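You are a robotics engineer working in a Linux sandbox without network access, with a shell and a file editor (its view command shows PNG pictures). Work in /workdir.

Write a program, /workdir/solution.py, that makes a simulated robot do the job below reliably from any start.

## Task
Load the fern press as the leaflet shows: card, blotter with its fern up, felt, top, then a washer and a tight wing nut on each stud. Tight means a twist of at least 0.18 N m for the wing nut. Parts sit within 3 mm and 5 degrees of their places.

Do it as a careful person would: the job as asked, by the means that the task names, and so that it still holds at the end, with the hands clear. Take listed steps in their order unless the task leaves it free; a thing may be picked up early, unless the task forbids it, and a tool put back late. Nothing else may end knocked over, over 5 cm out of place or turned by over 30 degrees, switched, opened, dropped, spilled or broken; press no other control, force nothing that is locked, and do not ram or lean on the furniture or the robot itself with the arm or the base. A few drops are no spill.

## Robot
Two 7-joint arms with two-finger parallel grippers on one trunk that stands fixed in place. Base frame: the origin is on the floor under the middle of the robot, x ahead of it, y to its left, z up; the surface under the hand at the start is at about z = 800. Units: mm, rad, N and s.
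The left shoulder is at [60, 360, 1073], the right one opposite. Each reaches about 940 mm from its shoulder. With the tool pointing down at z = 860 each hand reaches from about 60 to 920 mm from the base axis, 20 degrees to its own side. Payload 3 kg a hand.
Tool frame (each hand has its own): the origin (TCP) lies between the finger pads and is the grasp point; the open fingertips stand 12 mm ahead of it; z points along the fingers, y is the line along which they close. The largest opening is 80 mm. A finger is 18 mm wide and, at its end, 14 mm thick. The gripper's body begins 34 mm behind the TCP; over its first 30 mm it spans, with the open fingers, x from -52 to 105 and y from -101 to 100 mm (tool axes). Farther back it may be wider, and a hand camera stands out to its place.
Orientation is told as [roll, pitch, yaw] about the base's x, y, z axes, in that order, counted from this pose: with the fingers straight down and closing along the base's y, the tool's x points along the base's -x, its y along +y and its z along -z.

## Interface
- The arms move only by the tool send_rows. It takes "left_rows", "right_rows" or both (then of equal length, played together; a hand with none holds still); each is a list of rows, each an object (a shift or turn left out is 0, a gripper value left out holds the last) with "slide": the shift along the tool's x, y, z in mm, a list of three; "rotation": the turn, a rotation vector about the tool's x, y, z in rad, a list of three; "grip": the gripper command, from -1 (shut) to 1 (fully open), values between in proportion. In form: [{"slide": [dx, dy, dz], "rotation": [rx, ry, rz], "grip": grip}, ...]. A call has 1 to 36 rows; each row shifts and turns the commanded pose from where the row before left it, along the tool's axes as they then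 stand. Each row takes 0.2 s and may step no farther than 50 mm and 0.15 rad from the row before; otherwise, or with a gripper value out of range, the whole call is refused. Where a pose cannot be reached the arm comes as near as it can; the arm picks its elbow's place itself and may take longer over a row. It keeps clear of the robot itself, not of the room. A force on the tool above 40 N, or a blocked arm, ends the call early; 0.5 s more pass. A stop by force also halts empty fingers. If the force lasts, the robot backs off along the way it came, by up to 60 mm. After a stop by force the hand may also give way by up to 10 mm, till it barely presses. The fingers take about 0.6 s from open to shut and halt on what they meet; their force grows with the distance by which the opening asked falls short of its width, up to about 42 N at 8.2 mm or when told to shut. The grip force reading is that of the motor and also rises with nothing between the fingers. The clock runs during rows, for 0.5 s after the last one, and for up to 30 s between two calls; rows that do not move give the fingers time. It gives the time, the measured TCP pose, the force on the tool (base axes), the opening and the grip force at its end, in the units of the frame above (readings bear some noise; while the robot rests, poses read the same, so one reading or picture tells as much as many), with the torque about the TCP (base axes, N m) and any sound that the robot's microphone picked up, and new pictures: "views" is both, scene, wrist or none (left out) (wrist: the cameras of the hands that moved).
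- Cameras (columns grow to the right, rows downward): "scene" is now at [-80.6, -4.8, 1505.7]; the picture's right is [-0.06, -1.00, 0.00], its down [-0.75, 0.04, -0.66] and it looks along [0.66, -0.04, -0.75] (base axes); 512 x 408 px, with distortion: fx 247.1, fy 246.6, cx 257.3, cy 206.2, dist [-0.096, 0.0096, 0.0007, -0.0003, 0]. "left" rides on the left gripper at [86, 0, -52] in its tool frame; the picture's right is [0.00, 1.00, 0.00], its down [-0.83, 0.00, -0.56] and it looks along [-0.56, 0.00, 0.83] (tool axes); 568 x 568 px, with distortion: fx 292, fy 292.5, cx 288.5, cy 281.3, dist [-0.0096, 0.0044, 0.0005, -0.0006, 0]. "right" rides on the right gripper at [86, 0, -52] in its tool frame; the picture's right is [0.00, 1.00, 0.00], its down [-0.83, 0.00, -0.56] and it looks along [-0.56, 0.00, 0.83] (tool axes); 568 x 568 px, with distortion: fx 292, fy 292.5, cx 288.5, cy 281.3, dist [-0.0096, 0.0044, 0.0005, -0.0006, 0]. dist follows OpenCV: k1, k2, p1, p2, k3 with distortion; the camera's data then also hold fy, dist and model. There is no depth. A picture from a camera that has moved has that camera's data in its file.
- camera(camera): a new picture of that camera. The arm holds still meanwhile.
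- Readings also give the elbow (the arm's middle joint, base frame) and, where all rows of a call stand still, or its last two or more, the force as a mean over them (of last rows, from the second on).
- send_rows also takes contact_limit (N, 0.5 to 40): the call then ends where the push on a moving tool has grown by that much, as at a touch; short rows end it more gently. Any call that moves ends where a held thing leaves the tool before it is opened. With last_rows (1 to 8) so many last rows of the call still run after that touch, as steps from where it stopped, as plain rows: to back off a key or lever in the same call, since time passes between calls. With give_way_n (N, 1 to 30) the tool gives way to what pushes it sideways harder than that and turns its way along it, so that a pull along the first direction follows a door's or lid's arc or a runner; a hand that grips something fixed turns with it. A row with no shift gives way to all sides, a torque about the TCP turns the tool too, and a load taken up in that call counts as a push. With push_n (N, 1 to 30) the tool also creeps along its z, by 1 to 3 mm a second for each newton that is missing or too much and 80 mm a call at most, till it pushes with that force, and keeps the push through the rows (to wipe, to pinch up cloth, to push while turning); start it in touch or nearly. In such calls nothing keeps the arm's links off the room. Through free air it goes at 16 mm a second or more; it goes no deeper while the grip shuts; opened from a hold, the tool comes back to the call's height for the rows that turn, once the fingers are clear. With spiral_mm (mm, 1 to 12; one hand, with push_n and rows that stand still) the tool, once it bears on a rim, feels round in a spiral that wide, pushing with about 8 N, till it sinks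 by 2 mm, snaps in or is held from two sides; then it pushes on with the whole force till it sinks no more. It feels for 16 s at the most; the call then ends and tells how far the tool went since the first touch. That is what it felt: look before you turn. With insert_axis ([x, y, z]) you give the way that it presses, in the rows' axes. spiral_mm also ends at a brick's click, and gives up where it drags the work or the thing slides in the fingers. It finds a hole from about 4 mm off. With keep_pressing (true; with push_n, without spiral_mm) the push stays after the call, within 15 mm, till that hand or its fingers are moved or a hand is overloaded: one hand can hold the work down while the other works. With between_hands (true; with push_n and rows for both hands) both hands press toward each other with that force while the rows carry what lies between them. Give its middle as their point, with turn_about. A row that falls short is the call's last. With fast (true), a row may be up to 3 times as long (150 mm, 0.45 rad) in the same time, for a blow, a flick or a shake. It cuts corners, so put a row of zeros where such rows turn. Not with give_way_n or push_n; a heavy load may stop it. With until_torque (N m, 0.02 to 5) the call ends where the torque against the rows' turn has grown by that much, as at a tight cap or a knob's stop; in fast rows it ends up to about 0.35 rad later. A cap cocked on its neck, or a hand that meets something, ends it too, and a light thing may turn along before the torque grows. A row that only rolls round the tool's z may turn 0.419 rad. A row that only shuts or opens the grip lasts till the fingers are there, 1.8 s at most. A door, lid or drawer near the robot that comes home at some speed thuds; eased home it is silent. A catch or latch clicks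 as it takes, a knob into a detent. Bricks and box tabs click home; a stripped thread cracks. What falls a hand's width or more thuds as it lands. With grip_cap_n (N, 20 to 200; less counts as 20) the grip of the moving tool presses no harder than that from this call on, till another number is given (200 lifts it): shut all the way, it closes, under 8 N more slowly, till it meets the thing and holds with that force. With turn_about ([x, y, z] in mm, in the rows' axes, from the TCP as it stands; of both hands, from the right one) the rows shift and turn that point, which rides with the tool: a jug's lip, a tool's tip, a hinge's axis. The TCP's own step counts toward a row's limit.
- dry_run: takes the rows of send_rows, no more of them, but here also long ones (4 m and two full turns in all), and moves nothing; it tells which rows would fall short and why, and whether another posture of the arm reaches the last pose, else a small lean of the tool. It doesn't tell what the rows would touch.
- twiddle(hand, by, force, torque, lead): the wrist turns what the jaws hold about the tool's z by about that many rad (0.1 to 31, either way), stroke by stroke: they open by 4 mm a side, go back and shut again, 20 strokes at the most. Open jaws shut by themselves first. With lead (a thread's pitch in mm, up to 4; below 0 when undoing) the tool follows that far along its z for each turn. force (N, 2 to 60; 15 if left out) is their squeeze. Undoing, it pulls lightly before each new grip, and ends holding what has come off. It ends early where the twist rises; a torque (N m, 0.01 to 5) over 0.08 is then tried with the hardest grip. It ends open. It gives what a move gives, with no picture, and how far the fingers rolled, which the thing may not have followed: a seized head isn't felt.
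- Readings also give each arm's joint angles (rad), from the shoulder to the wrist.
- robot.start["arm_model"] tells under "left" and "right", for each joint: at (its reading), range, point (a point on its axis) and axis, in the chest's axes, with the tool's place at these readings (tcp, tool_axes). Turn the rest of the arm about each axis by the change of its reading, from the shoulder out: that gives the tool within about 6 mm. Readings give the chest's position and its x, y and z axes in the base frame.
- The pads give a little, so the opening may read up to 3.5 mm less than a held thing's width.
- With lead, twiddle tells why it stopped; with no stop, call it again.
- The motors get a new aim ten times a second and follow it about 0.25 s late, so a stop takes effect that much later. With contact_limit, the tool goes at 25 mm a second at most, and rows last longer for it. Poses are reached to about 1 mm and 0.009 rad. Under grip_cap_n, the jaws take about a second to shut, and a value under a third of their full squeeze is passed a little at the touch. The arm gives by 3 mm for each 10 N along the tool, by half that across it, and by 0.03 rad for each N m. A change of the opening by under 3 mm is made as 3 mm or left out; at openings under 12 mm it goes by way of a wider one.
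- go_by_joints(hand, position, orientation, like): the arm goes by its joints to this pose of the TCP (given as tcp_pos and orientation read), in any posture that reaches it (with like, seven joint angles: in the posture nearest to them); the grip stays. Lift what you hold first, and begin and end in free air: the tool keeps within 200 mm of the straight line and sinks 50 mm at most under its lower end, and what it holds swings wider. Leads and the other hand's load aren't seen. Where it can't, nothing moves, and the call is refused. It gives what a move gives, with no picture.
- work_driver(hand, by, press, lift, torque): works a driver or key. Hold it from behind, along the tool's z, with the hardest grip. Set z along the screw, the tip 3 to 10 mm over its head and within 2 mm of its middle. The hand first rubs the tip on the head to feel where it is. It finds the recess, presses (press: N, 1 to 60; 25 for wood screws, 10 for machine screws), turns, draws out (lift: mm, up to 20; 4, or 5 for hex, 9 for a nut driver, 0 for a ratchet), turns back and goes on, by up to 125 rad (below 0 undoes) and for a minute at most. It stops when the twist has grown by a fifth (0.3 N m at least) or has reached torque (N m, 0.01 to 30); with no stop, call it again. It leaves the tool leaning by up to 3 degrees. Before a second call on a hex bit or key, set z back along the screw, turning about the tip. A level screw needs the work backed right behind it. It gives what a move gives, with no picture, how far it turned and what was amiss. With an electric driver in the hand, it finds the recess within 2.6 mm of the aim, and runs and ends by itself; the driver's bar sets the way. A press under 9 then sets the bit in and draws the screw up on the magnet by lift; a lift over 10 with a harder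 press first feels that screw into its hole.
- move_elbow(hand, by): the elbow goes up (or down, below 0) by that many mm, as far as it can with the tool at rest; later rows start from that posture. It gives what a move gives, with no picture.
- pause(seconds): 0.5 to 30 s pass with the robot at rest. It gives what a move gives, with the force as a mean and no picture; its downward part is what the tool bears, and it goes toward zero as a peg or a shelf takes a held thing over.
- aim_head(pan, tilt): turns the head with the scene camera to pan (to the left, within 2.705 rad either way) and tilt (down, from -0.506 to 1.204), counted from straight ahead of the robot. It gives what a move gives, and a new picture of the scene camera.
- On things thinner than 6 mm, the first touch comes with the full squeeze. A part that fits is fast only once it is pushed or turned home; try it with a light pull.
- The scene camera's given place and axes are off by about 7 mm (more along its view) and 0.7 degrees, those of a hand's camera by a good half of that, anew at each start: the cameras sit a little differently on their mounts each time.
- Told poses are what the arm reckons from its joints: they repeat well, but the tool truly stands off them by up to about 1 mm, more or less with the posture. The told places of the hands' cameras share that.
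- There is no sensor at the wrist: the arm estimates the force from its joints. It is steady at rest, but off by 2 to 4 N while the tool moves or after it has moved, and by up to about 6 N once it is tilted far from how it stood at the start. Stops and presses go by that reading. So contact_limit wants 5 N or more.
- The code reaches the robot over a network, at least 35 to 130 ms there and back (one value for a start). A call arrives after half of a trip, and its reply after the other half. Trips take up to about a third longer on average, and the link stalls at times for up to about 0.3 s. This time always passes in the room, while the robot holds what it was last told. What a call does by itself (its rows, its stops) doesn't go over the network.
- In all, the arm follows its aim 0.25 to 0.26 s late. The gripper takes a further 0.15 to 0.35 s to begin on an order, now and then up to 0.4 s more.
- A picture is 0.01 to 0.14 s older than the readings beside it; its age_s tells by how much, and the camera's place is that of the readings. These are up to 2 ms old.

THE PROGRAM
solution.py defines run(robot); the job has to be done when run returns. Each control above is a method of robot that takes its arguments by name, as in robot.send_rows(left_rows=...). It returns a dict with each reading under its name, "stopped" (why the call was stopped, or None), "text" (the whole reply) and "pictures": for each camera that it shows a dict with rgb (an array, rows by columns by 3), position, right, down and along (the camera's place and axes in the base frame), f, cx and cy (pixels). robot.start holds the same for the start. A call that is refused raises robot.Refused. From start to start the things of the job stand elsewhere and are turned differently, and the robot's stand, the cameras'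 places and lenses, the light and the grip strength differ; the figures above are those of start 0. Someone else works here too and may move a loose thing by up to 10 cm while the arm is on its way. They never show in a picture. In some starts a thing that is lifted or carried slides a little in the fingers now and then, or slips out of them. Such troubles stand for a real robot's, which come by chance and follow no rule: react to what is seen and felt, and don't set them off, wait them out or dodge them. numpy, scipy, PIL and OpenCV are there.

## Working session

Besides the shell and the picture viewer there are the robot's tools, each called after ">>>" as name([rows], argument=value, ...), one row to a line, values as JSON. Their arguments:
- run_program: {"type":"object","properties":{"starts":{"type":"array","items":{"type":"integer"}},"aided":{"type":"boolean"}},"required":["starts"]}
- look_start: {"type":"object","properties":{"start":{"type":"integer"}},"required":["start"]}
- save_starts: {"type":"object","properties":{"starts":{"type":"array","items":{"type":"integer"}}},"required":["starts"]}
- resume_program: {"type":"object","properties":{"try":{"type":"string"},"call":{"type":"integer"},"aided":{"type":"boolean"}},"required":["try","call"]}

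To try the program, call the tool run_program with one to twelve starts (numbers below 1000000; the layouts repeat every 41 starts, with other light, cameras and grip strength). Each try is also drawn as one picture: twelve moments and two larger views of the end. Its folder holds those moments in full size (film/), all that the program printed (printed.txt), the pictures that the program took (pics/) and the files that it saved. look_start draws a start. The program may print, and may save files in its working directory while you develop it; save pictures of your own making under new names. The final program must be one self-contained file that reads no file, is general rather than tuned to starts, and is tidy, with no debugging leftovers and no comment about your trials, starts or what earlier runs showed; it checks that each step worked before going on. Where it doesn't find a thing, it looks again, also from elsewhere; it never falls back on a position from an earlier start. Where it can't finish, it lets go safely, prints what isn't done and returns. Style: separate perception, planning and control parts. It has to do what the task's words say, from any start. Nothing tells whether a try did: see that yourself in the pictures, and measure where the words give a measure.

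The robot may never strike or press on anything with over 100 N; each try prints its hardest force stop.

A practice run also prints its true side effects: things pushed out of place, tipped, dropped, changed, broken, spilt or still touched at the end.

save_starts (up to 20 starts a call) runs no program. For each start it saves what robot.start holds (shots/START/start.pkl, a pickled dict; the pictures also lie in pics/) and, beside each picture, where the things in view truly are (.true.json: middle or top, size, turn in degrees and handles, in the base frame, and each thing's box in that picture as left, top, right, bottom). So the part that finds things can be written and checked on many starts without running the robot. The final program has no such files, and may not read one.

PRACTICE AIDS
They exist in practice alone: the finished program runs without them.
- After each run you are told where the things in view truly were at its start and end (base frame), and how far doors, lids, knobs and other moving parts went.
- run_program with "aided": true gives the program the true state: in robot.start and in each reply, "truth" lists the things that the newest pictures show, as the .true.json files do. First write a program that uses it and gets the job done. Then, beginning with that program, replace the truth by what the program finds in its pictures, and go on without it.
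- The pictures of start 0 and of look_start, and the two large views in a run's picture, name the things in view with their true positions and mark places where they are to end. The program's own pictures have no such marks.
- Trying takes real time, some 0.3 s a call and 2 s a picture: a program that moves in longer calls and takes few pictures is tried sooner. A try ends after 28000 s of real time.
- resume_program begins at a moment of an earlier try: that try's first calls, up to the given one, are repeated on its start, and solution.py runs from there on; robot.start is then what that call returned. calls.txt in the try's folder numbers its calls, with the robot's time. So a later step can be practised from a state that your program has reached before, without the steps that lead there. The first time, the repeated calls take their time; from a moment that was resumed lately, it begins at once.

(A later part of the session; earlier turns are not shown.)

>>> save_starts(starts=[40,41,42,48,82])

```text
shots/40: start.pkl, pics/000_scene.true.json, pics/000_right.true.json, pics/000_left.true.json
shots/41: start.pkl, pics/000_scene.true.json, pics/000_right.true.json, pics/000_left.true.json
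shots/42: start.pkl, pics/000_scene.true.json, pics/000_right.true.json, pics/000_left.true.json
shots/48: start.pkl, pics/000_scene.true.json, pics/000_right.true.json, pics/000_left.true.json
shots/82: start.pkl, pics/000_scene.true.json, pics/000_right.true.json, pics/000_left.true.json
```

```bash
cd /workdir; cat > tab.py <<'E'
import json,sys,glob
def load(s):
    T={}
    for c in ['scene','left','right']:
        for t in json.load(open(f'shots/{s}/pics/000_{c}.true.json'))['things']:
            T[(t['name'],tuple(t.get('centre',[])))]=t
    return list(T.values())
if __name__=='__main__':
  for s in map(int,sys.argv[1:]):
    T=load(s)
    b=[t for t in T if t['name']=='fern press board']
    c=[t for t in T if t['name']=='fern blotter']
    o=b[0]['centre'] if b else [c[0]['centre'][0]-5,c[0]['centre'][1]+215,0]
    print('---',s,o,b[0]['yaw'] if b else None,end=' ')
    for t in T:
        if 'size' not in t: print('??',t);continue
        rel=[int(t['centre'][0]-o[0]),int(t['centre'][1]-o[1]),int(t['centre'][2])]
        std={'brown backing card':[115,-215,879],'fern blotter':[5,-215,879],'blue felt pad':[60,-215,879],'press top':[50,215,839],'press base':[45,0,838]}
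        if t['name'] in std:
            if rel!=std[t['name']] or t['yaw']!=-90: print('DIFF',t['name'],rel,t['yaw'],t['tilt'],end=' ')
        elif t['name']=='washer':
            if rel[0]!=-100 or abs(rel[1]) not in (25,75): print('DIFFw',rel,end='')
        elif t['name']=='wing nut': print('N',rel,int(t['yaw']),t['tilt'],end='|')
        elif 'leaflet' in t['name']: print('L',rel[:2],int(t['yaw']),end='|')
    print()
E
python3 tab.py $(seq 0 42) 48 82
```

```text
--- 0 [530.0, 0.0, 814.0] -90.0 N [-159, 114, 807] 5 88|N [-32, -213, 816] -114 90|L [310, 204] -89|
--- 1 [580.0, 0.0, 814.0] -90.0 N [-100, 260, 818] -120 0|N [-146, 114, 816] -172 90|N [-143, -159, 816] -24 90|N [-41, -156, 816] -47 90|L [324, 202] -89|
--- 2 [430.0, -100.0, 814.0] -90.0 N [-100, 260, 818] -120 0|N [-159, -5, 807] 30 85|N [-156, -146, 808] 156 81|N [-38, -187, 816] 71 90|L [338, 203] -89|
--- 3 [430.0, 0.0, 0] None N [-100, 260, 818] -120 0|N [-157, 137, 810] -19 104|N [-136, -163, 816] -56 90|N [-61, -216, 816] 166 90|L [281, 202] -89|
--- 4 [630.0, 0.0, 814.0] -90.0 N [-87, 116, 816] -101 90|N [-144, -89, 816] 22 90|N [-123, -137, 816] 57 90|N [-66, -224, 816] 106 90|L [295, 201] -90|
--- 5 [480.0, 0.0, 814.0] -90.0 N [-60, 125, 816] 173 90|N [-130, 118, 816] -68 90|N [-103, -142, 816] -95 90|N [-40, -161, 816] 39 90|L [323, 193] -88|
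--- 6 [480.0, 0.0, 814.0] -90.0 N [-100, 260, 818] -120 0|N [-52, 119, 816] 77 90|N [-33, -219, 816] -68 90|N [-124, -218, 816] -42 90|L [308, 194] -90|
--- 7 [530.0, -50.0, 814.0] -90.0 N [-62, 130, 816] -82 90|N [-74, -138, 816] -46 90|L [332, 197] -91|
--- 8 [430.0, -50.0, 814.0] -90.0 N [-58, 134, 816] 95 90|N [-117, 117, 816] -163 90|N [-127, -142, 816] 98 90|L [274, 198] -93|?? {'name': 'hair dryer switch', 'centre': [818.0, 513.0, 851.0], 'handles': [[817.0, 513.0, 855.0]], 'moves': 'turns', 'axis': [-0.01, 1.0, -0.02], 'pivot': [819.0, 513.0, 848.0], 'now': -12.0, 'shut_open': [-12.0, 12.0]}

--- 9 [580.0, -100.0, 814.0] -90.0 N [-138, 129, 816] 60 90|N [-11, 105, 816] -32 90|N [-144, -222, 816] 99 90|L [319, 200] -94|
--- 10 [580.0, -100.0, 814.0] -90.0 N [-95, 109, 816] -8 90|N [-142, 69, 816] -41 90|N [-77, -219, 816] 173 90|L [326, 202] -89|
--- 11 [580.0, -50.0, 814.0] -90.0 N [-46, 107, 816] -3 90|N [-143, 43, 816] 174 90|N [-137, -194, 816] 31 90|N [-41, -251, 816] -163 90|L [299, 199] -92|
--- 12 [580.0, 0.0, 814.0] -90.0 N [-145, 95, 816] 112 90|N [-158, 30, 810] -129 127|N [-145, -237, 816] 67 90|L [267, 203] -89|
--- 13 [580.0, -50.0, 814.0] -90.0 N [-17, 103, 816] 163 90|N [-140, 19, 816] -34 90|N [-134, -252, 816] -44 90|N [-51, -228, 816] -158 90|L [306, 195] -88|
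--- 14 [530.0, 50.0, 814.0] -90.0 N [-90, 113, 816] 149 90|N [-162, -74, 806] -113 118|N [-52, -168, 816] -60 90|N [-149, -186, 816] 172 90|L [296, 205] -89|
--- 15 [580.0, 0.0, 814.0] -90.0 N [-100, 260, 818] -120 0|N [-138, -31, 816] -64 90|L [281, 199] -90|
--- 16 [530.0, 50.0, 814.0] -90.0 N [-144, -9, 816] -87 90|N [53, 104, 816] -140 90|N [-158, -322, 807] 48 90|N [-38, -160, 816] 107 90|L [311, 195] -92|
--- 17 [580.0, 50.0, 814.0] -90.0 N [-100, 260, 818] -120 0|N [-119, 132, 816] 9 90|N [-69, -190, 816] -26 90|N [-118, -203, 816] 80 90|
--- 18 [480.0, -150.0, 814.0] -90.0 N [-100, 260, 818] -120 0|N [-103, 121, 816] 129 90|N [-54, -215, 816] -3 90|N [-129, -205, 816] -166 90|L [310, 194] -87|
--- 19 [580.0, -50.0, 814.0] -90.0 N [-100, 260, 818] -120 0|N [-100, 170, 818] -100 0|N [83, -130, 816] -95 90|N [-56, -198, 816] 174 90|L [337, 194] -87|
--- 20 [530.0, 0.0, 814.0] -90.0 N [-100, 260, 818] -120 0|N [-148, 10, 816] 172 90|N [-63, -146, 816] -145 90|N [-154, -151, 809] 92 74|L [322, 205] -90|
--- 21 [580.0, 0.0, 814.0] -90.0 N [-100, 260, 818] -120 0|N [-146, 133, 816] -67 90|N [-119, -229, 816] -24 90|L [314, 195] -88|
--- 22 [480.0, -50.0, 814.0] -90.0 N [-100, 260, 818] -120 0|N [-100, 170, 818] -100 0|N [-160, -133, 807] 137 86|L [342, 192] -89|
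--- 23 [580.0, -100.0, 814.0] -90.0 N [-100, 260, 818] -120 0|N [-68, 116, 816] -161 90|N [-99, -210, 816] 175 90|N [-156, -311, 808] 18 83|L [283, 205] -90|
--- 24 [580.0, 0.0, 814.0] -90.0 N [-113, 122, 816] 7 90|N [-60, 79, 816] 71 90|N [-147, -174, 816] -122 90|N [-150, -254, 816] -142 90|L [306, 197] -86|
--- 25 [630.0, 0.0, 814.0] -90.0 N [-52, 121, 816] 75 90|N [-157, 1, 810] -10 97|N [-63, -146, 816] 84 90|N [-131, -217, 816] -18 90|L [261, 201] -90|
--- 26 [630.0, 0.0, 814.0] -90.0 N [-87, 119, 816] 143 90|N [-156, 103, 808] 37 81|N [-132, -221, 816] -94 90|N [-157, -174, 808] 162 83|L [276, 200] -94|
--- 27 [530.0, -50.0, 814.0] -90.0 N [-74, 106, 816] 1 90|N [-100, 170, 818] -100 0|N [-69, -153, 816] -98 90|N [-32, -184, 816] 58 90|L [286, 203] -93|
--- 28 [480.0, -100.0, 814.0] -90.0 N [-126, 142, 816] 172 90|N [-137, 102, 816] -71 90|N [-139, -156, 816] 57 90|N [-89, -184, 816] -142 90|L [279, 196] -89|?? {'name': 'hair dryer switch', 'centre': [868.0, 462.0, 851.0], 'handles': [[867.0, 463.0, 855.0]], 'moves': 'turns', 'axis': [-0.01, 1.0, -0.02], 'pivot': [869.0, 462.0, 848.0], 'now': -12.0, 'shut_open': [-12.0, 12.0]}

--- 29 [580.0, 50.0, 814.0] -90.0 N [-113, 111, 816] 157 90|N [-100, 170, 818] -100 0|N [-47, -248, 816] 88 90|N [-88, -162, 816] 148 90|L [277, 202] -90|
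--- 30 [480.0, -100.0, 814.0] -90.0 N [-100, 260, 818] -120 0|N [-59, 125, 816] -64 90|N [-147, -181, 813] 164 138|N [-89, -229, 816] 35 90|L [323, 202] -88|
--- 31 [530.0, -100.0, 814.0] -90.0 N [-139, -60, 816] -105 90|N [-163, 34, 807] 157 88|N [-121, -224, 816] 98 90|L [341, 205] -87|
--- 32 [430.0, -50.0, 814.0] -90.0 N [-100, 260, 818] -120 0|N [-151, -2, 816] -79 90|N [-126, -198, 816] -151 90|N [-151, -328, 807] 81 90|L [299, 204] -93|?? {'name': 'sharpener button', 'centre': [848.0, -590.0, 919.0], 'handles': [[848.0, -590.0, 922.0]], 'moves': 'slides', 'axis': [0.0, 0.0, -1.0], 'now': -0.0, 'shut_open': [0.0, 4.0], 'box': [67, 399, 89, 412]}

--- 33 [480.0, -50.0, 814.0] -90.0 N [-140, 84, 816] -109 90|N [-74, 124, 816] 83 90|N [-157, -198, 807] 62 85|L [289, 201] -95|
--- 34 [530.0, 50.0, 814.0] -90.0 N [-100, 260, 818] -120 0|N [-156, 110, 808] 156 81|N [-95, -215, 816] 35 90|N [-58, -147, 816] -99 90|
--- 35 [480.0, -50.0, 814.0] -90.0 N [-100, 260, 818] -120 0|N [-156, -39, 808] 143 81|N [-145, -259, 816] -21 90|N [-66, -212, 816] 11 90|L [296, 201] -88|
--- 36 [530.0, 50.0, 814.0] -90.0 N [-158, 119, 808] -2 91|N [-100, 170, 818] -100 0|N [-156, -137, 808] 163 84|N [-87, -176, 816] -29 90|L [344, 196] -89|
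--- 37 [430.0, -150.0, 814.0] -90.0 N [-112, 123, 816] 116 90|N [-158, -52, 807] 100 87|N [-129, -148, 816] -60 90|N [-30, -186, 816] -122 90|L [300, 190] -90|
--- 38 [430.0, -100.0, 814.0] -90.0 N [-100, 260, 818] -120 0|N [-57, -120, 816] 18 90|N [-126, -163, 816] -134 90|L [300, 190] -90|
--- 39 [630.0, -100.0, 814.0] -90.0 N [42, 101, 816] -172 90|N [-6, 97, 816] -172 90|N [-137, -165, 816] 159 90|N [-58, -164, 816] -158 90|L [310, 192] -89|
--- 40 [480.0, 0.0, 814.0] -90.0 N [-100, 260, 818] -120 0|N [-134, -41, 816] 94 90|N [-85, -177, 816] -63 90|N [-55, -257, 816] 58 90|L [303, 202] -94|
--- 41 [530.0, 0.0, 814.0] -90.0 N [-159, 114, 807] 5 88|N [-100, 170, 818] -100 0|N [-32, -212, 816] -114 90|L [310, 205] -89|
--- 42 [580.0, 0.0, 814.0] -90.0 N [-100, 260, 818] -120 0|N [-146, 114, 816] -172 90|N [-143, -158, 816] -24 90|N [-40, -155, 816] -47 90|
--- 48 [530.0, -50.0, 814.0] -90.0 N [-100, 260, 818] -120 0|N [-62, 130, 816] -81 90|N [-73, -137, 816] -46 90|L [332, 198] -91|
--- 82 [530.0, 0.0, 814.0] -90.0 N [-159, 114, 807] 5 88|N [-100, 170, 818] -100 0|N [149, -240, 816] 56 90|N [-32, -212, 816] -114 90|L [310, 205] -89|
```

```bash
mkdir -p /workdir/dev; cd /workdir; cat > dev/base0.py <<'E'
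import numpy as np, cv2, pickle, time, os
from scipy.spatial.transform import Rotation as Rot
R0=np.diag([-1.,1,-1])
def rv(v): return Rot.from_rotvec(np.asarray(v,float)).as_matrix()
def RZ(d): return rv([0,0,np.radians(d)])
def RY(d): return rv([0,np.radians(d),0])
def RX(d): return rv([np.radians(d),0,0])
class Bot:
    def __init__(s,r):
        s.r=r; s.last=r.start; s.log=[]; s.cmd={h:s.pose(h) for h in('left','right')}
    def pose(s,h):
        return np.array(s.last[h+'_tcp_pos']),Rot.from_euler('xyz',s.last[h+'_orientation']).as_matrix()@R0
    def rows(s,h,p,R,grip=None,step=45,ang=.14):
        p0,Ra=s.pose(h); p=np.asarray(p,float)
        w=Rot.from_matrix(Ra.T@R).as_rotvec()
        n=int(max(1,np.ceil(np.linalg.norm(p-p0)/step),np.ceil(np.linalg.norm(w)/ang)))
        out=[]
        for i in range(n):
            Ri=Ra@rv(w*i/n)
            d=dict(slide=(Ri.T@(p-p0)/n).tolist(),rotation=(w/n).tolist())
            if grip is not None: d['grip']=grip
            out.append(d)
        return out
    def send(s,h,rows,**k):
        for i in range(0,len(rows),36):
            s.last=s.r.send_rows(**{h+'_rows':rows[i:i+36]},**k)
            if s.last['stopped']: print('STOP',s.last['stopped']); break
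        return s.last
    def move(s,h,p,R,grip=None,step=45,ang=.14,**k):
        s.send(h,s.rows(h,p,R,grip,step,ang),**k)
        q,Q=s.pose(h)
        print(h,'t',s.last['clock'],'to',np.round(p,1),'err',np.round(q-p,2),np.round(np.degrees(Rot.from_matrix(R.T@Q).as_rotvec()),2),'F',s.last[h+'_ft_force'],'op',s.last[h+'_opening'],'q',s.last[h+'_joint angles'])
        return s.last
    def pic(s,c,tag=''):
        r=s.r.camera(camera=c)
        s.log.append(dict(tag=tag,cam=c,pic=r['pictures'][c],read={k:v for k,v in s.last.items() if k not in('pictures','arm_model')},truth=r.get('truth')))
        return r
    def save(s): pickle.dump(s.log,open('log.pkl','wb'))
def cam_at(target,dist,R):
    """tool position such that camera looks at target from dist"""
    along=R@np.array([-.561,0,.828])
    return np.asarray(target,float)-along*dist-R@np.array([86,0,-52.])
E
cat > dev/e1.py <<'E'
def run(robot):
    print(os.getcwd(),os.listdir('.'))
    b=Bot(robot)
    print(robot.start.get('truth'))
    D=RY(34)@R0
    r=b.move('left',[480,200,1000],R0); print(r['text']); print(r.keys())
    r=b.pic('left'); print(r['text']); print(r.keys())
    b.move('left',cam_at([430,170,818],150,R0),R0); b.pic('left')
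    b.move('left',[430,170,850],R0); b.pic('left')
    b.move('left',[430,170,850],RZ(-60)@R0); b.pic('left')
    b.move('left',[430,75,850],R0); b.pic('left')
    b.move('left',[400,114,850],R0); b.pic('left')
    b.move('left',[400,114,920],R0)
    b.move('left',[540,60,900],R0); b.pic('left')
    b.move('left',[540,215,900],R0,grip=-1); b.pic('left')
    b.move('left',[500,215,1000],R0,grip=1)
    b.move('left',cam_at([575,100,820],300,D),D); b.pic('left')
    R=RY(-25)@R0
    b.move('left',cam_at([800,204,933],260,R),R); b.pic('left')
    b.move('left',[500,300,1100],R0)
    b.move('right',cam_at([590,-215,820],330,D),D); b.pic('right')
    b.move('right',[590,-300,1050],RZ(90)@R0); b.pic('right')
    b.move('right',[590,-350,900],RZ(90)@R0); b.pic('right')
    b.move('right',[590,-350,1050],RZ(90)@R0)
    # look at the other hand
    R=RZ(90)@RY(-56)@R0
    b.move('right',[500,-200,1050],RZ(90)@R0)
    b.move('right',cam_at([500,150,1130],260,R),R)
    b.move('left',[500,150,1080],R0); b.pic('right'); b.pic('scene')
    b.move('left',[500,150,1080],RZ(-90)@R0); b.pic('right')
    b.move('left',[500,100,1120],RZ(-90)@R0,grip=-.5); b.pic('right')
    b.move('left',[500,150,1080],R0)
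    b.move('left',[500,100,1120],RZ(90)@R0,grip=-1); b.pic('right')
    b.save()
E
cat dev/base0.py dev/e1.py > solution.py
```

```text
(no output)
```

>>> run_program(starts=[0], aided=true)

```text
start 0: the program ran to its end; ended at 45 s after 42 calls; force stops 0; side effects: none; picture: runs/005_start0/film.png
truly, at the start (base frame, mm): brown backing card middle [645.0, -215.0, 879.0], turned -90.0 degrees; fern blotter middle [535.0, -215.0, 879.0], turned -90.0 degrees; blue felt pad middle [590.0, -215.0, 879.0], turned -90.0 degrees; press top middle [580.0, 215.0, 839.0], turned -90.0 degrees; washer middle [430.0, 75.0, 818.0], turned -90.0 degrees; washer middle [430.0, 25.0, 818.0], turned -90.0 degrees; washer middle [430.0, -25.0, 818.0], turned -90.0 degrees; washer middle [430.0, -75.0, 818.0], turned -90.0 degrees; wing nut middle [371.0, 114.0, 807.0], turned 5.0 degrees; wing nut middle [498.0, -213.0, 816.0], turned -114.0 degrees; fern press leaflet middle [840.0, 204.0, 933.0], turned -89.0 degrees; press base middle [575.0, 0.0, 838.0], turned -90.0 degrees; fern press board middle [530.0, 0.0, 814.0], turned -90.0 degrees
truly, at the end (base frame, mm): brown backing card middle [645.0, -215.0, 879.0], turned -90.0 degrees; fern blotter middle [535.0, -215.0, 879.0], turned -90.0 degrees; blue felt pad middle [590.0, -215.0, 879.0], turned -90.0 degrees; press top middle [580.0, 215.0, 839.0], turned -90.0 degrees; wing nut middle [371.0, 114.0, 807.0], turned 5.0 degrees; press base middle [575.0, 0.0, 838.0], turned -90.0 degrees; fern press board middle [530.0, 0.0, 814.0], turned -90.0 degrees; fern press leaflet middle [840.0, 204.0, 933.0], turned -89.0 degrees
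, -0.105, 0.698, 0.628]
left t 12.7 to [540 215 900] err [-0.7  0.2  0.1] [-0.   -0.29 -0.23] F [-1.1, -1.6, 0.2] op 0.0 q [0.147, 0.138, 0.145, 2.398, -0.038, 0.602, 0.325]
left t 13.9 to [ 500  215 1000] err [-0.1 -0.3 -0.3] [-0.11  0.   -0.11] F [0.2, 0.9, -1.0] op 80.1 q [0.159, -0.159, 0.159, 2.449, 0.03, 0.852, 0.298]
left t 16.2 to [ 616.6  100.  1028.8] err [0.5  0.3  0.26] [-0.05 -0.08  0.33] F [-1.6, -1.6, 2.9] op 80.1 q [0.225, 0.644, 0.201, 1.227, 0.112, 1.824, 0.412]
left t 19.2 to [ 676.7  204.  1055.7] err [-0.64 -0.8   0.02] [-0.05 -0.04 -0.1 ] F [-1.8, 0.9, -1.3] op 80.1 q [0.18, 0.112, 0.079, 2.114, -0.241, 0.506, 0.445]
left t 21.6 to [ 500  300 1100] err [ 0.4 -0.4  0.7] [-0.17  0.23  0.11] F [-0.2, 0.2, -0.7] op 80.1 q [0.126, -0.332, 0.01, 2.347, 0.002, 1.129, 0.133]
right t 23.1 to [ 631.5 -215.  1058.8] err [-0.43  0.    1.35] [-0.02 -0.02 -0.14] F [-0.2, 1.3, 1.5] op 80.1 q [0.154, 0.557, 0.068, 1.274, 0.093, 1.892, 0.223]
right t 26.2 to [ 590 -300 1050] err [ 0.3 -0.1 -1. ] [ 0.    0.11 -0.07] F [0.3, 0.4, 0.7] op 80.1 q [-0.017, -0.019, 0.129, 2.15, 0.0, 1.011, -1.461]
right t 27.6 to [ 590 -350  900] err [-0.4  0.2  0.1] [ 0.    0.11 -0.07] F [-0.7, 1.4, 1.6] op 80.1 q [-0.065, 0.209, 0.082, 2.292, -0.03, 0.642, -1.532]
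right t 29.1 to [ 590 -350 1050] err [-0.3 -0.1 -0.1] [ 0.    0.11 -0.07] F [-0.2, 0.6, 1.0] op 80.1 q [-0.068, -0.031, 0.087, 2.162, 0.0, 1.011, -1.553]
right t 31.2 to [ 500 -200 1050] err [1.6 0.4 1.1] [ 0.06 -0.4   0.39] F [0.0, 0.3, 0.4] op 80.1 q [0.087, -0.216, 0.251, 2.361, 0.072, 0.99, -1.269]
right t 33.1 to [ 500.   -18.8 1171.7] err [ 0.9  -1.36 -0.78] [0.2  0.19 0.06] F [-0.5, 0.1, 0.0] op 80.1 q [0.332, -0.208, 0.122, 2.241, 1.166, 0.967, -1.761]
left t 34.5 to [ 500  150 1080] err [-0.2 -0.4 -0.5] [-0.   -0.23 -0.11] F [-1.4, 1.2, -0.1] op 80.1 q [0.239, -0.19, 0.199, 2.258, 0.04, 1.066, 0.415]
left t 37.6 to [ 500  150 1080] err [ 0.1 -0.2 -0.4] [ 0.34 -0.17  0.01] F [-2.5, -0.3, 0.5] op 80.1 q [0.361, -0.183, 0.079, 2.253, 0.023, 1.073, -1.141]
left t 39.2 to [ 500  100 1120] err [ 0.1 -0.3  0.2] [-0.17 -0.    0.01] F [-2.5, 0.8, -0.4] op 20.0 q [0.396, -0.145, 0.131, 2.107, 0.019, 1.176, -1.051]
left t 42.2 to [ 500  150 1080] err [-0.3  0.9  0. ] [-0.11 -0.11 -0.29] F [-1.2, -0.9, 0.1] op 20.0 q [0.244, -0.19, 0.192, 2.258, 0.038, 1.07, 0.421]
left t 45.1 to [ 500  100 1120] err [ 0.3  0.4 -0.1] [-0.29 -0.17  0.22] F [-1.0, 0.8, -0.2] op 0.0 q [0.157, -0.15, 0.358, 2.101, 0.056, 1.187, 2.058]
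```

```bash
cd /workdir; ls -R runs/005_start0 | head -90 | tr '\n' ' '; cut -c1-600 runs/005_start0/printed.txt | head -60; head -5 runs/005_start0/calls.txt | cut -c1-300
cat > dev/mont.py <<'E'
import sys,cv2,numpy as np,glob
def mont(ims,cols,out):
    h=max(i.shape[0] for i in ims); w=max(i.shape[1] for i in ims)
    rows=-(-len(ims)//cols); M=np.zeros((rows*h,cols*w,3),np.uint8)
    for k,i in enumerate(ims):
        if i.ndim==2: i=cv2.cvtColor(i,cv2.COLOR_GRAY2BGR)
        M[k//cols*h:k//cols*h+i.shape[0],k%cols*w:k%cols*w+i.shape[1]]=i
    cv2.imwrite(out,M)
if __name__=='__main__':
    mont([cv2.imread(f) for f in sys.argv[2:]],int(sys.argv[1]),'/workdir/pics/a.png')
E
python3 dev/mont.py 3 $(ls runs/005_start0/pics/*.png | sed -n 5,10p)
```

```text
runs/005_start0: calls.txt film film.png log.pkl pics printed.txt solution.py  runs/005_start0/film: 00_0s.png 01_6s.png 02_6s.png 03_11s.png 04_19s.png 05_26s.png 06_26s.png 07_33s.png 08_35s.png 09_42s.png 10_42s.png 11_45s.png  runs/005_start0/pics: 000_left.json 000_left.png 000_right.json 000_right.png 000_scene.json 000_scene.png 002_left.json 002_left.png 004_left.json 004_left.png 006_left.json 006_left.png 009_left.json 009_left.png 011_left.json 011_left.png 013_left.json 013_left.png 017_left.json 017_left.png 019_left.json 019_left.png 022_left.json 022_left.png 025_left.json 025_left.png 028_right.json 028_right.png 031_right.json 031_right.png 033_right.json 033_right.png 039_right.json 039_right.png 040_scene.json 040_scene.png 042_right.json 042_right.png 044_right.json 044_right.png 048_right.json 048_right.png /workdir/runs/005_start0 ['.link', 'solution.py', 'printed.txt', 'pics']
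[{'name': 'brown backing card', 'centre': [645.0, -215.0, 879.0], 'size': [140.0, 140.0, 4.0], 'yaw': -90.0, 'tilt': 90, 'foot_top_z': [809.0, 949.0]}, {'name': 'fern blotter', 'centre': [535.0, -215.0, 879.0], 'size': [140.0, 140.0, 4.0], 'yaw': -90.0, 'tilt': 90, 'foot_top_z': [809.0, 949.0]}, {'name': 'blue felt pad', 'centre': [590.0, -215.0, 879.0], 'size': [140.0, 140.0, 6.0], 'yaw': -90.0, 'tilt': 90, 'foot_top_z': [809.0, 949.0]}, {'name': 'press top', 'centre': [580.0, 215.0, 839.0], 'size': [150.0, 150.0, 32.0], 'yaw': -90.0, 'tilt': 0, 'foot_top_z': [823.0, 855.0]}, {'name': 'washer
left t 1.4 to [ 480  200 1000] err [-0.6 -0.3 -0.7] [-0.   -0.23 -0.11] F [0.2, -0.1, 0.4] op 80.1 q [0.183, -0.202, 0.183, 2.496, 0.047, 0.843, 0.332]
clock: 1.4
left_tcp_pos: [479.4, 199.7, 999.3]
left_orientation: [0.0, -0.004, 0.002]
left_ft_force: [0.2, -0.1, 0.4]
left_torque: [0.01, 0.24, -0.02]
left_opening: 80.1
left_gripper_force: 0.0
left_joint angles: [0.183, -0.202, 0.183, 2.496, 0.047, 0.843, 0.332]
left_elbow: [73.1, 341.9, 1398.9]
right_tcp_pos: [467.6, -214.2, 1131.5]
right_orientation: [-0.002, 0.002, 0.0]
right_ft_force: [0.2, 0.5, 0.2]
right_torque: [-0.02, 0.03, -0.06]
right_opening: 80.1
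right_gripper_force: 0.0
right_joint angles: [0.209, -0.391, 0.119, 2.32, 0.047, 1.213, 0.304]
right_elbow: [14.1, -359.9, 1396.0]
left joints allow a turn about the tool's z of: [4.014, -1.745]
chest position: [-0.1, 0.0, 1073.0]
chest axes: [[1.0, 0.0, -0.0001], [0.0, 1.0, -0.0001], [0.0001, 0.0001, 1.0]]
head pan, tilt: [-0.058, 0.85]
dict_keys(['stopped', 'text', 'clock', 'left_tcp_pos', 'left_orientation', 'left_ft_force', 'left_torque', 'left_opening', 'left_gripper_force', 'left_joint angles', 'left_elbow', 'right_tcp_pos', 'right_orientation', 'right_ft_force', 'right_torque', 'right_opening', 'right_gripper_force', 'right_joint angles', 'right_elbow', "left joints allow a turn about the tool's z of", 'chest position', 'chest axes', 'head pan, tilt', 'truth', 'pictures'])
taken
dict_keys(['stopped', 'text', 'taken', 'truth', 'pictures'])
left t 2.6 to [431.8 170.  890.2] err [-0.35 -0.1   1.3 ] [-0.11  0.    0.  ] F [-1.2, -0.1, 1.4] op 80.1 q [0.223, -0.044, 0.253, 2.67, 0.021, 0.513, 0.459]
left t 3.4 to [430 170 850] err [-0.7 -0.4 -0.2] [0. 0. 0.] F [-1.7, 0.6, 1.5] op 80.1 q [0.22, 0.08, 0.246, 2.677, -0.052, 0.387, 0.515]
left t 5.6 to [430 170 850] err [ 1.5  0.7 -0.2] [0.4  0.   0.28] F [-1.7, 0.5, 0.1] op 80.1 q [0.134, 0.086, 0.325, 2.672, -0.054, 0.393, -0.545]
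left t 7.8 to [430  75 850] err [-0.8 -0.1  0. ] [-0.17 -0.23 -0.23] F [-2.0, 0.1, 0.4] op 80.1 q [0.396, 0.192, 0.246, 2.512, -0.122, 0.445, 0.75]
left t 8.9 to [400 114 850] err [0.1 0.6 0. ] [0.11 0.06 0.11] F [-1.5, 0.2, 0.5] op 80.1 q [0.356, 0.089, 0.257, 2.667, -0.054, 0.389, 0.661]
left t 9.9 to [400 114 920] err [ 0.5 -0.3 -0.1] [0.11 0.   0.11] F [-1.7, -0.3, -0.3] op 80.1 q [0.36, -0.119, 0.274, 2.651, 0.059, 0.604, 0.581]
left t 11.3 to [540  60 900] err [-0.2  0.7 -0.2] [-0.11  0.29  0.  ] F [-2.2, 0.9, 0.5] op 80.1 q [0.333, 0.304, 0.227, 2.155, -0.105, 0.698, 0.628]
left t 12.7 to [540 215 900] err [-0.7  0.2  0.1] [-0.   -0.29 -0.23] F [-1.1, -1.6, 0.2] op 0.0 q [0.147, 0.138, 0.145, 2.398, -0.038, 0.602, 0.325]
left t 13.9 to [ 500  215 1000] err [-0.1 -0.3 -0.3] [-0.11  0.   -0.11] F [0.2, 0.9, -1.0] op 80.1 q [0.159, -0.159, 0.159, 2.449, 0.03, 0.852, 0.298]
left t 16.2 to [ 616.6  100.  1028.8] err [0.5  0.3  0.26] [-0.05 -0.08  0.33] F [-1.6, -1.6, 2.9] op 80.1 q [0.225, 0.644, 0.201, 1.227, 0.112, 1.824, 0.412]
left t 19.2 to [ 676.7  204.  1055.7] err [-0.64 -0.8   0.02] [-0.05 -0.04 -0.1 ] F [-1.8, 0.9, -1.3] op 80.1 q [0.18, 0.112, 0.079, 2.114, -0.241, 0.506, 0.445]
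left t 21.6 to [ 500  300 1100] err [ 0.4 -0.4  0.7] [-0.17  0.23  0.11] F [-0.2, 0.2, -0.7] op 80.1 q [0.126, -0.332, 0.01, 2.347, 0.002, 1.129, 0.133]
right t 23.1 to [ 631.5 -215.  1058.8] err [-0.43  0.    1.35] [-0.02 -0.02 -0.14] F [-0.2, 1.3, 1.5] op 80.1 q [0.154, 0.557, 0.068, 1.274, 0.093, 1.892, 0.223]
right t 26.2 to [ 590 -300 1050] err [ 0.3 -0.1 -1. ] [ 0.    0.11 -0.07] F [0.3, 0.4, 0.7] op 80.1 q [-0.017, -0.019, 0.129, 2.15, 0.0, 1.011, -1.461]
right t 27.6 to [ 590 -350  900] err [-0.4  0.2  0.1] [ 0.    0.11 -0.07] F [-0.7, 1.4, 1.6] op 80.1 q [-0.065, 0.209, 0.082, 2.292, -0.03, 0.642, -1.532]
right t 29.1 to [ 590 -350 1050] err [-0.3 -0.1 -0.1] [ 0.    0.11 -0.07] F [-0.2, 0.6, 1.0] op 80.1 q [-0.068, -0.031, 0.087, 2.162, 0.0, 1.011, -1.553]
right t 31.2 to [ 500 -200 1050] err [1.6 0.4 1.1] [ 0.06 -0.4   0.39] F [0.0, 0.3, 0.4] op 80.1 q [0.087, -0.216, 0.251, 2.361, 0.072, 0.99, -1.269]
right t 33.1 to [ 500.   -18.8 1171.7] err [ 0.9  -1.36 -0.78] [0.2  0.19 0.06] F [-0.5, 0.1, 0.0] op 80.1 q [0.332, -0.208, 0.122, 2.241, 1.166, 0.967, -1.761]
left t 34.5 to [ 500  150 1080] err [-0.2 -0.4 -0.5] [-0.   -0.23 -0.11] F [-1.4, 1.2, -0.1] op 80.1 q [0.239, -0.19, 0.199, 2.258, 0.04, 1.066, 0.415]
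left t 37.6 to [ 500  150 1080] err [ 0.1 -0.2 -0.4] [ 0.34 -0.17  0.01] F [-2.5, -0.3, 0.5] op 80.1 q [0.361, -0.183, 0.079, 2.253, 0.023, 1.073, -1.141]
left t 39.2 to [ 500  100 1120] err [ 0.1 -0.3  0.2] [-0.17 -0.    0.01] F [-2.5, 0.8, -0.4] op 20.0 q [0.396, -0.145, 0.131, 2.107, 0.019, 1.176, -1.051]
left t 42.2 to [ 500  150 1080] err [-0.3  0.9  0. ] [-0.11 -0.11 -0.29] F [-1.2, -0.9, 0.1] op 20.0 q [0.244, -0.19, 0.192, 2.258, 0.038, 1.07, 0.421]
left t 45.1 to [ 500  100 1120] err [ 0.3  0.4 -0.1] [-0.29 -0.17  0.22] F [-1.0, 0.8, -0.2] op 0.0 q [0.157, -0.15, 0.358, 2.101, 0.056, 1.187, 2.058]
1 1.4 s send_rows
2 1.4 s camera
3 2.6 s send_rows
4 2.6 s camera
5 3.4 s send_rows
```

View /workdir/pics/a.png

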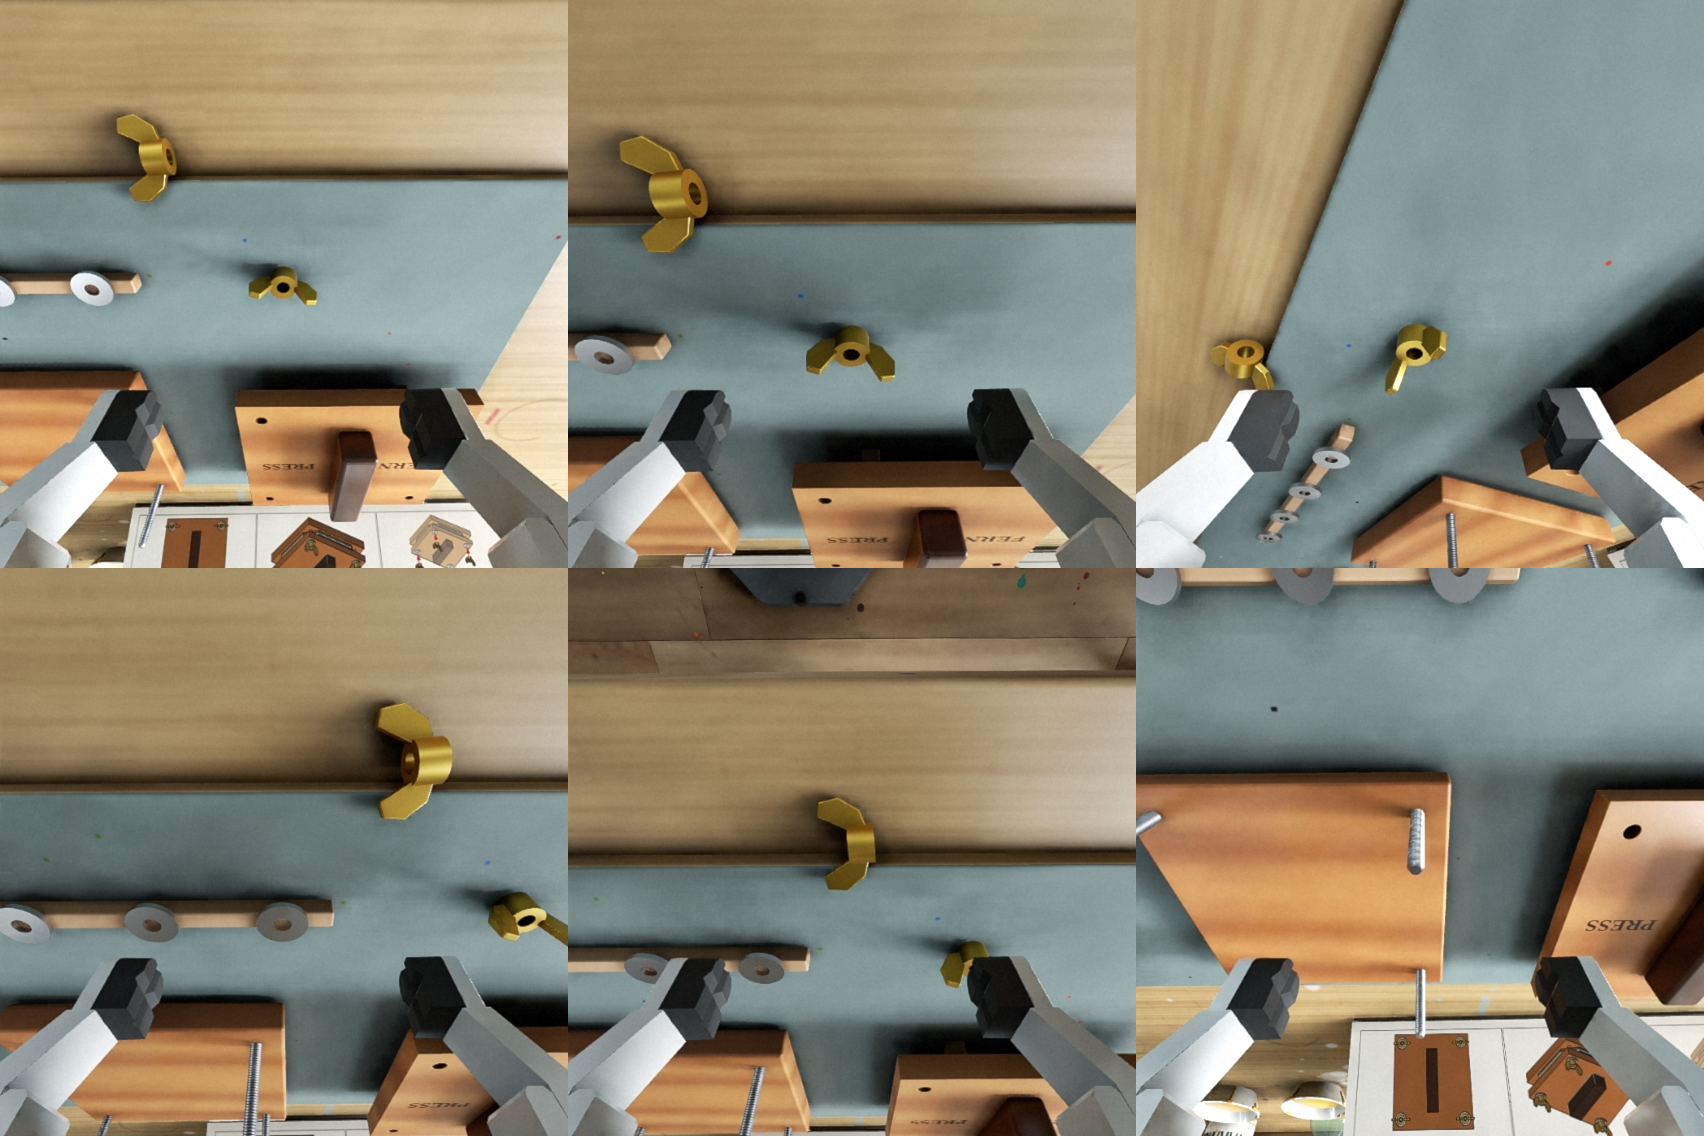

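```bash
cd /workdir; P=runs/005_start0/pics; python3 dev/mont.py 3 $P/019_left.png $P/022_left.png $P/025_left.png $P/028_right.png $P/031_right.png $P/033_right.png $P/039_right.png $P/042_right.png $P/048_right.png
```

```text
(no output)
```

View /workdir/pics/a.png

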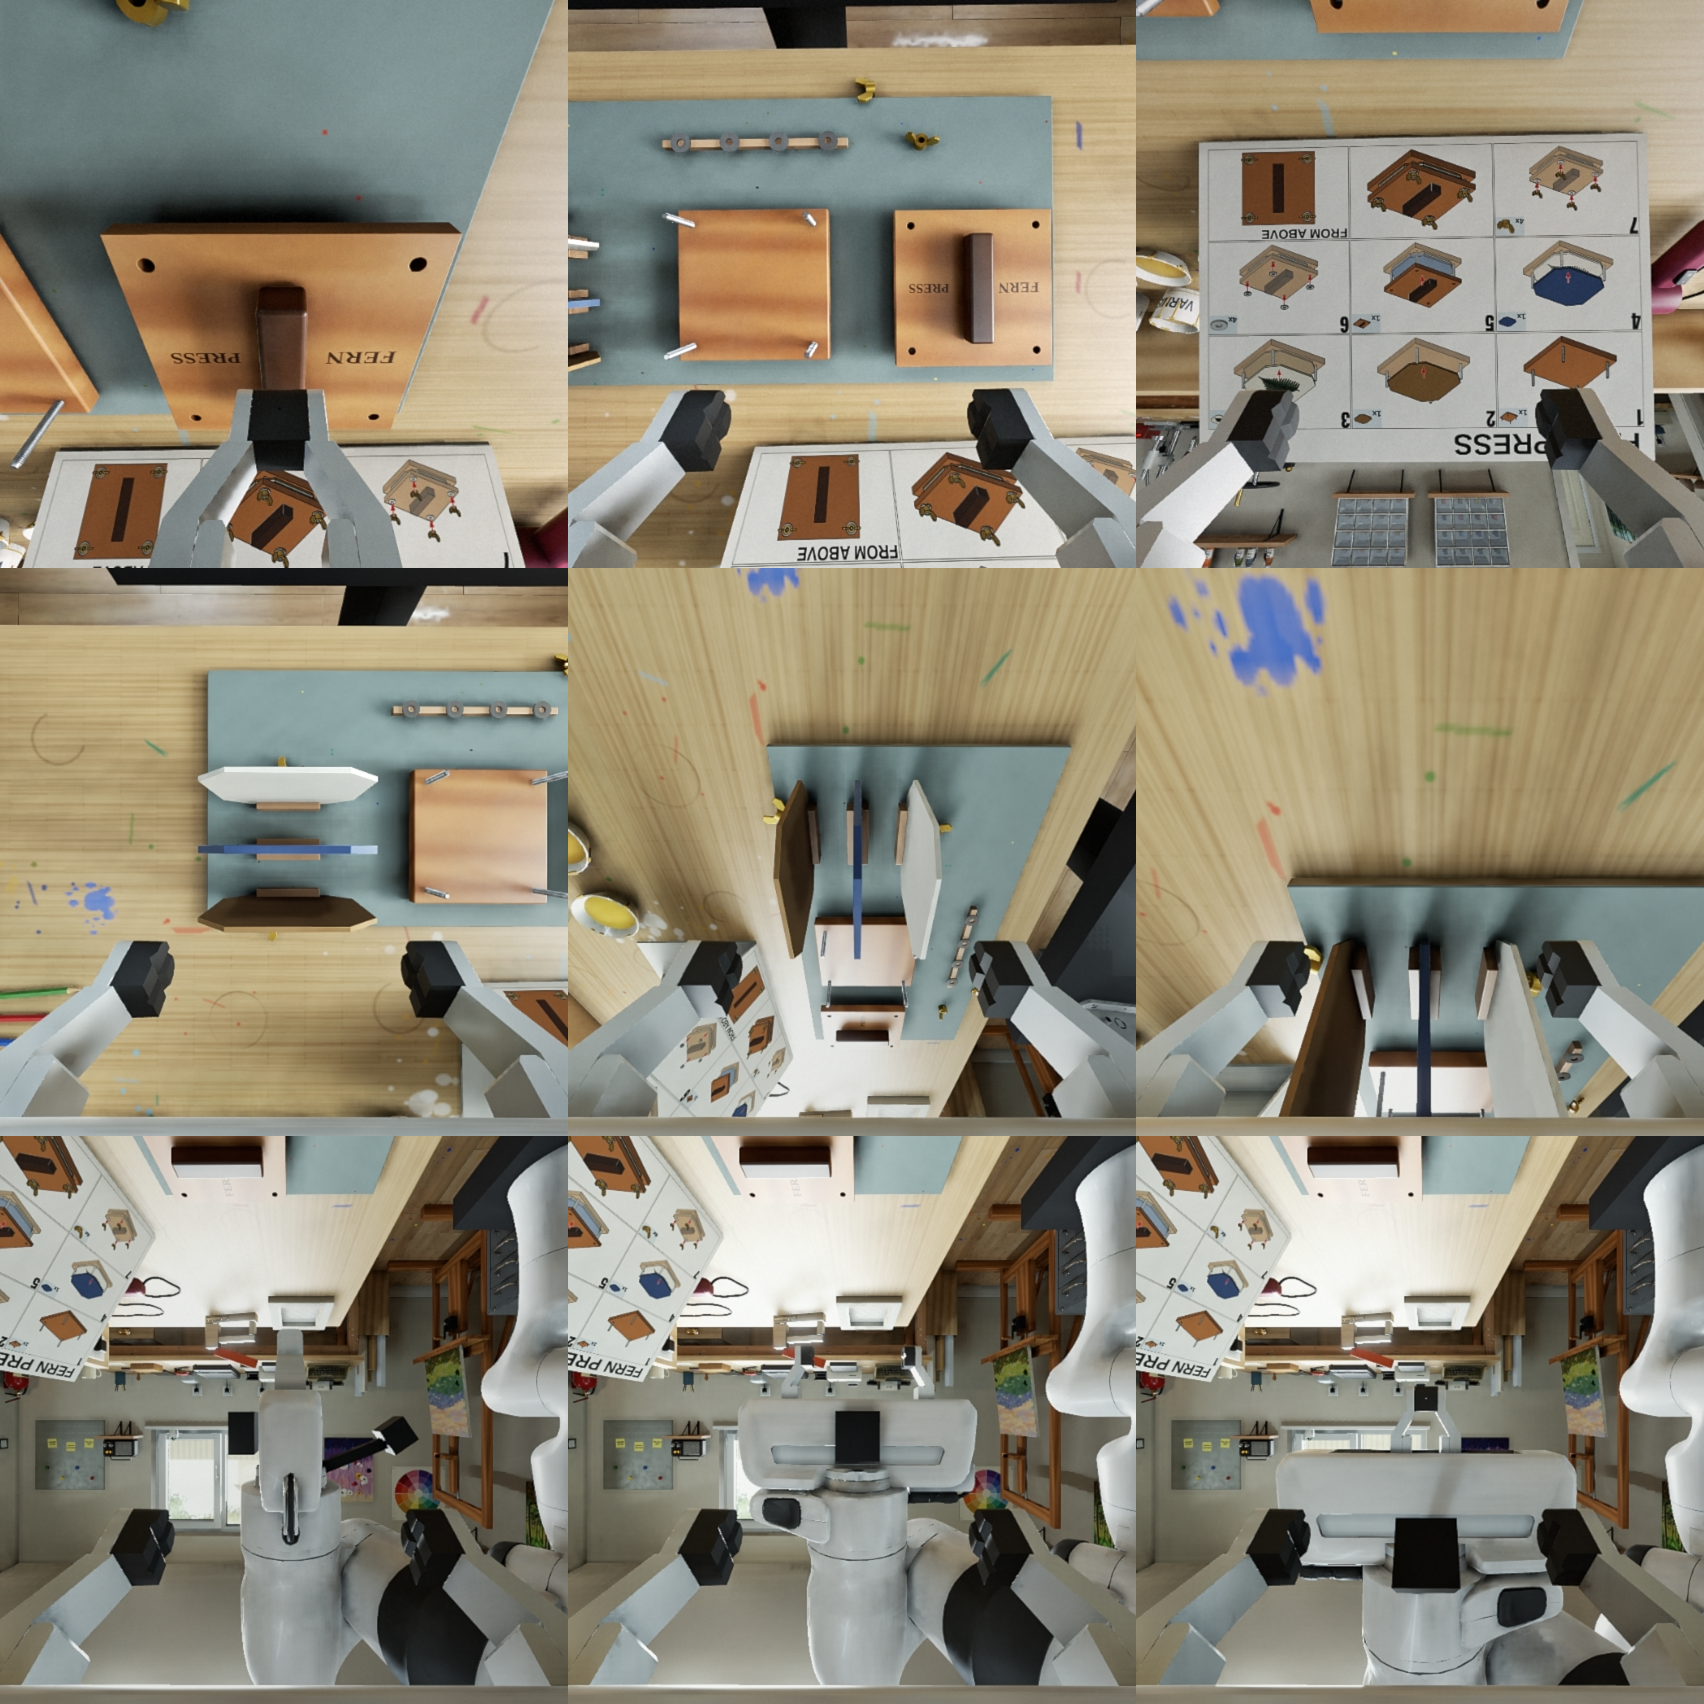

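```bash
cd /workdir; python3 -c "
import cv2,numpy as np
a=cv2.imread('runs/005_start0/pics/025_left.png')[130:470,50:530][::-1,::-1]
cv2.imwrite('pics/a.png',cv2.resize(a,None,fx=2.5,fy=2.5,interpolation=cv2.INTER_CUBIC))
print(cv2.imread('runs/005_start0/film.png').shape, cv2.imread('runs/005_start0/film/00_0s.png').shape)"
```

```text
(1000, 1280, 3) (400, 640, 3)
```

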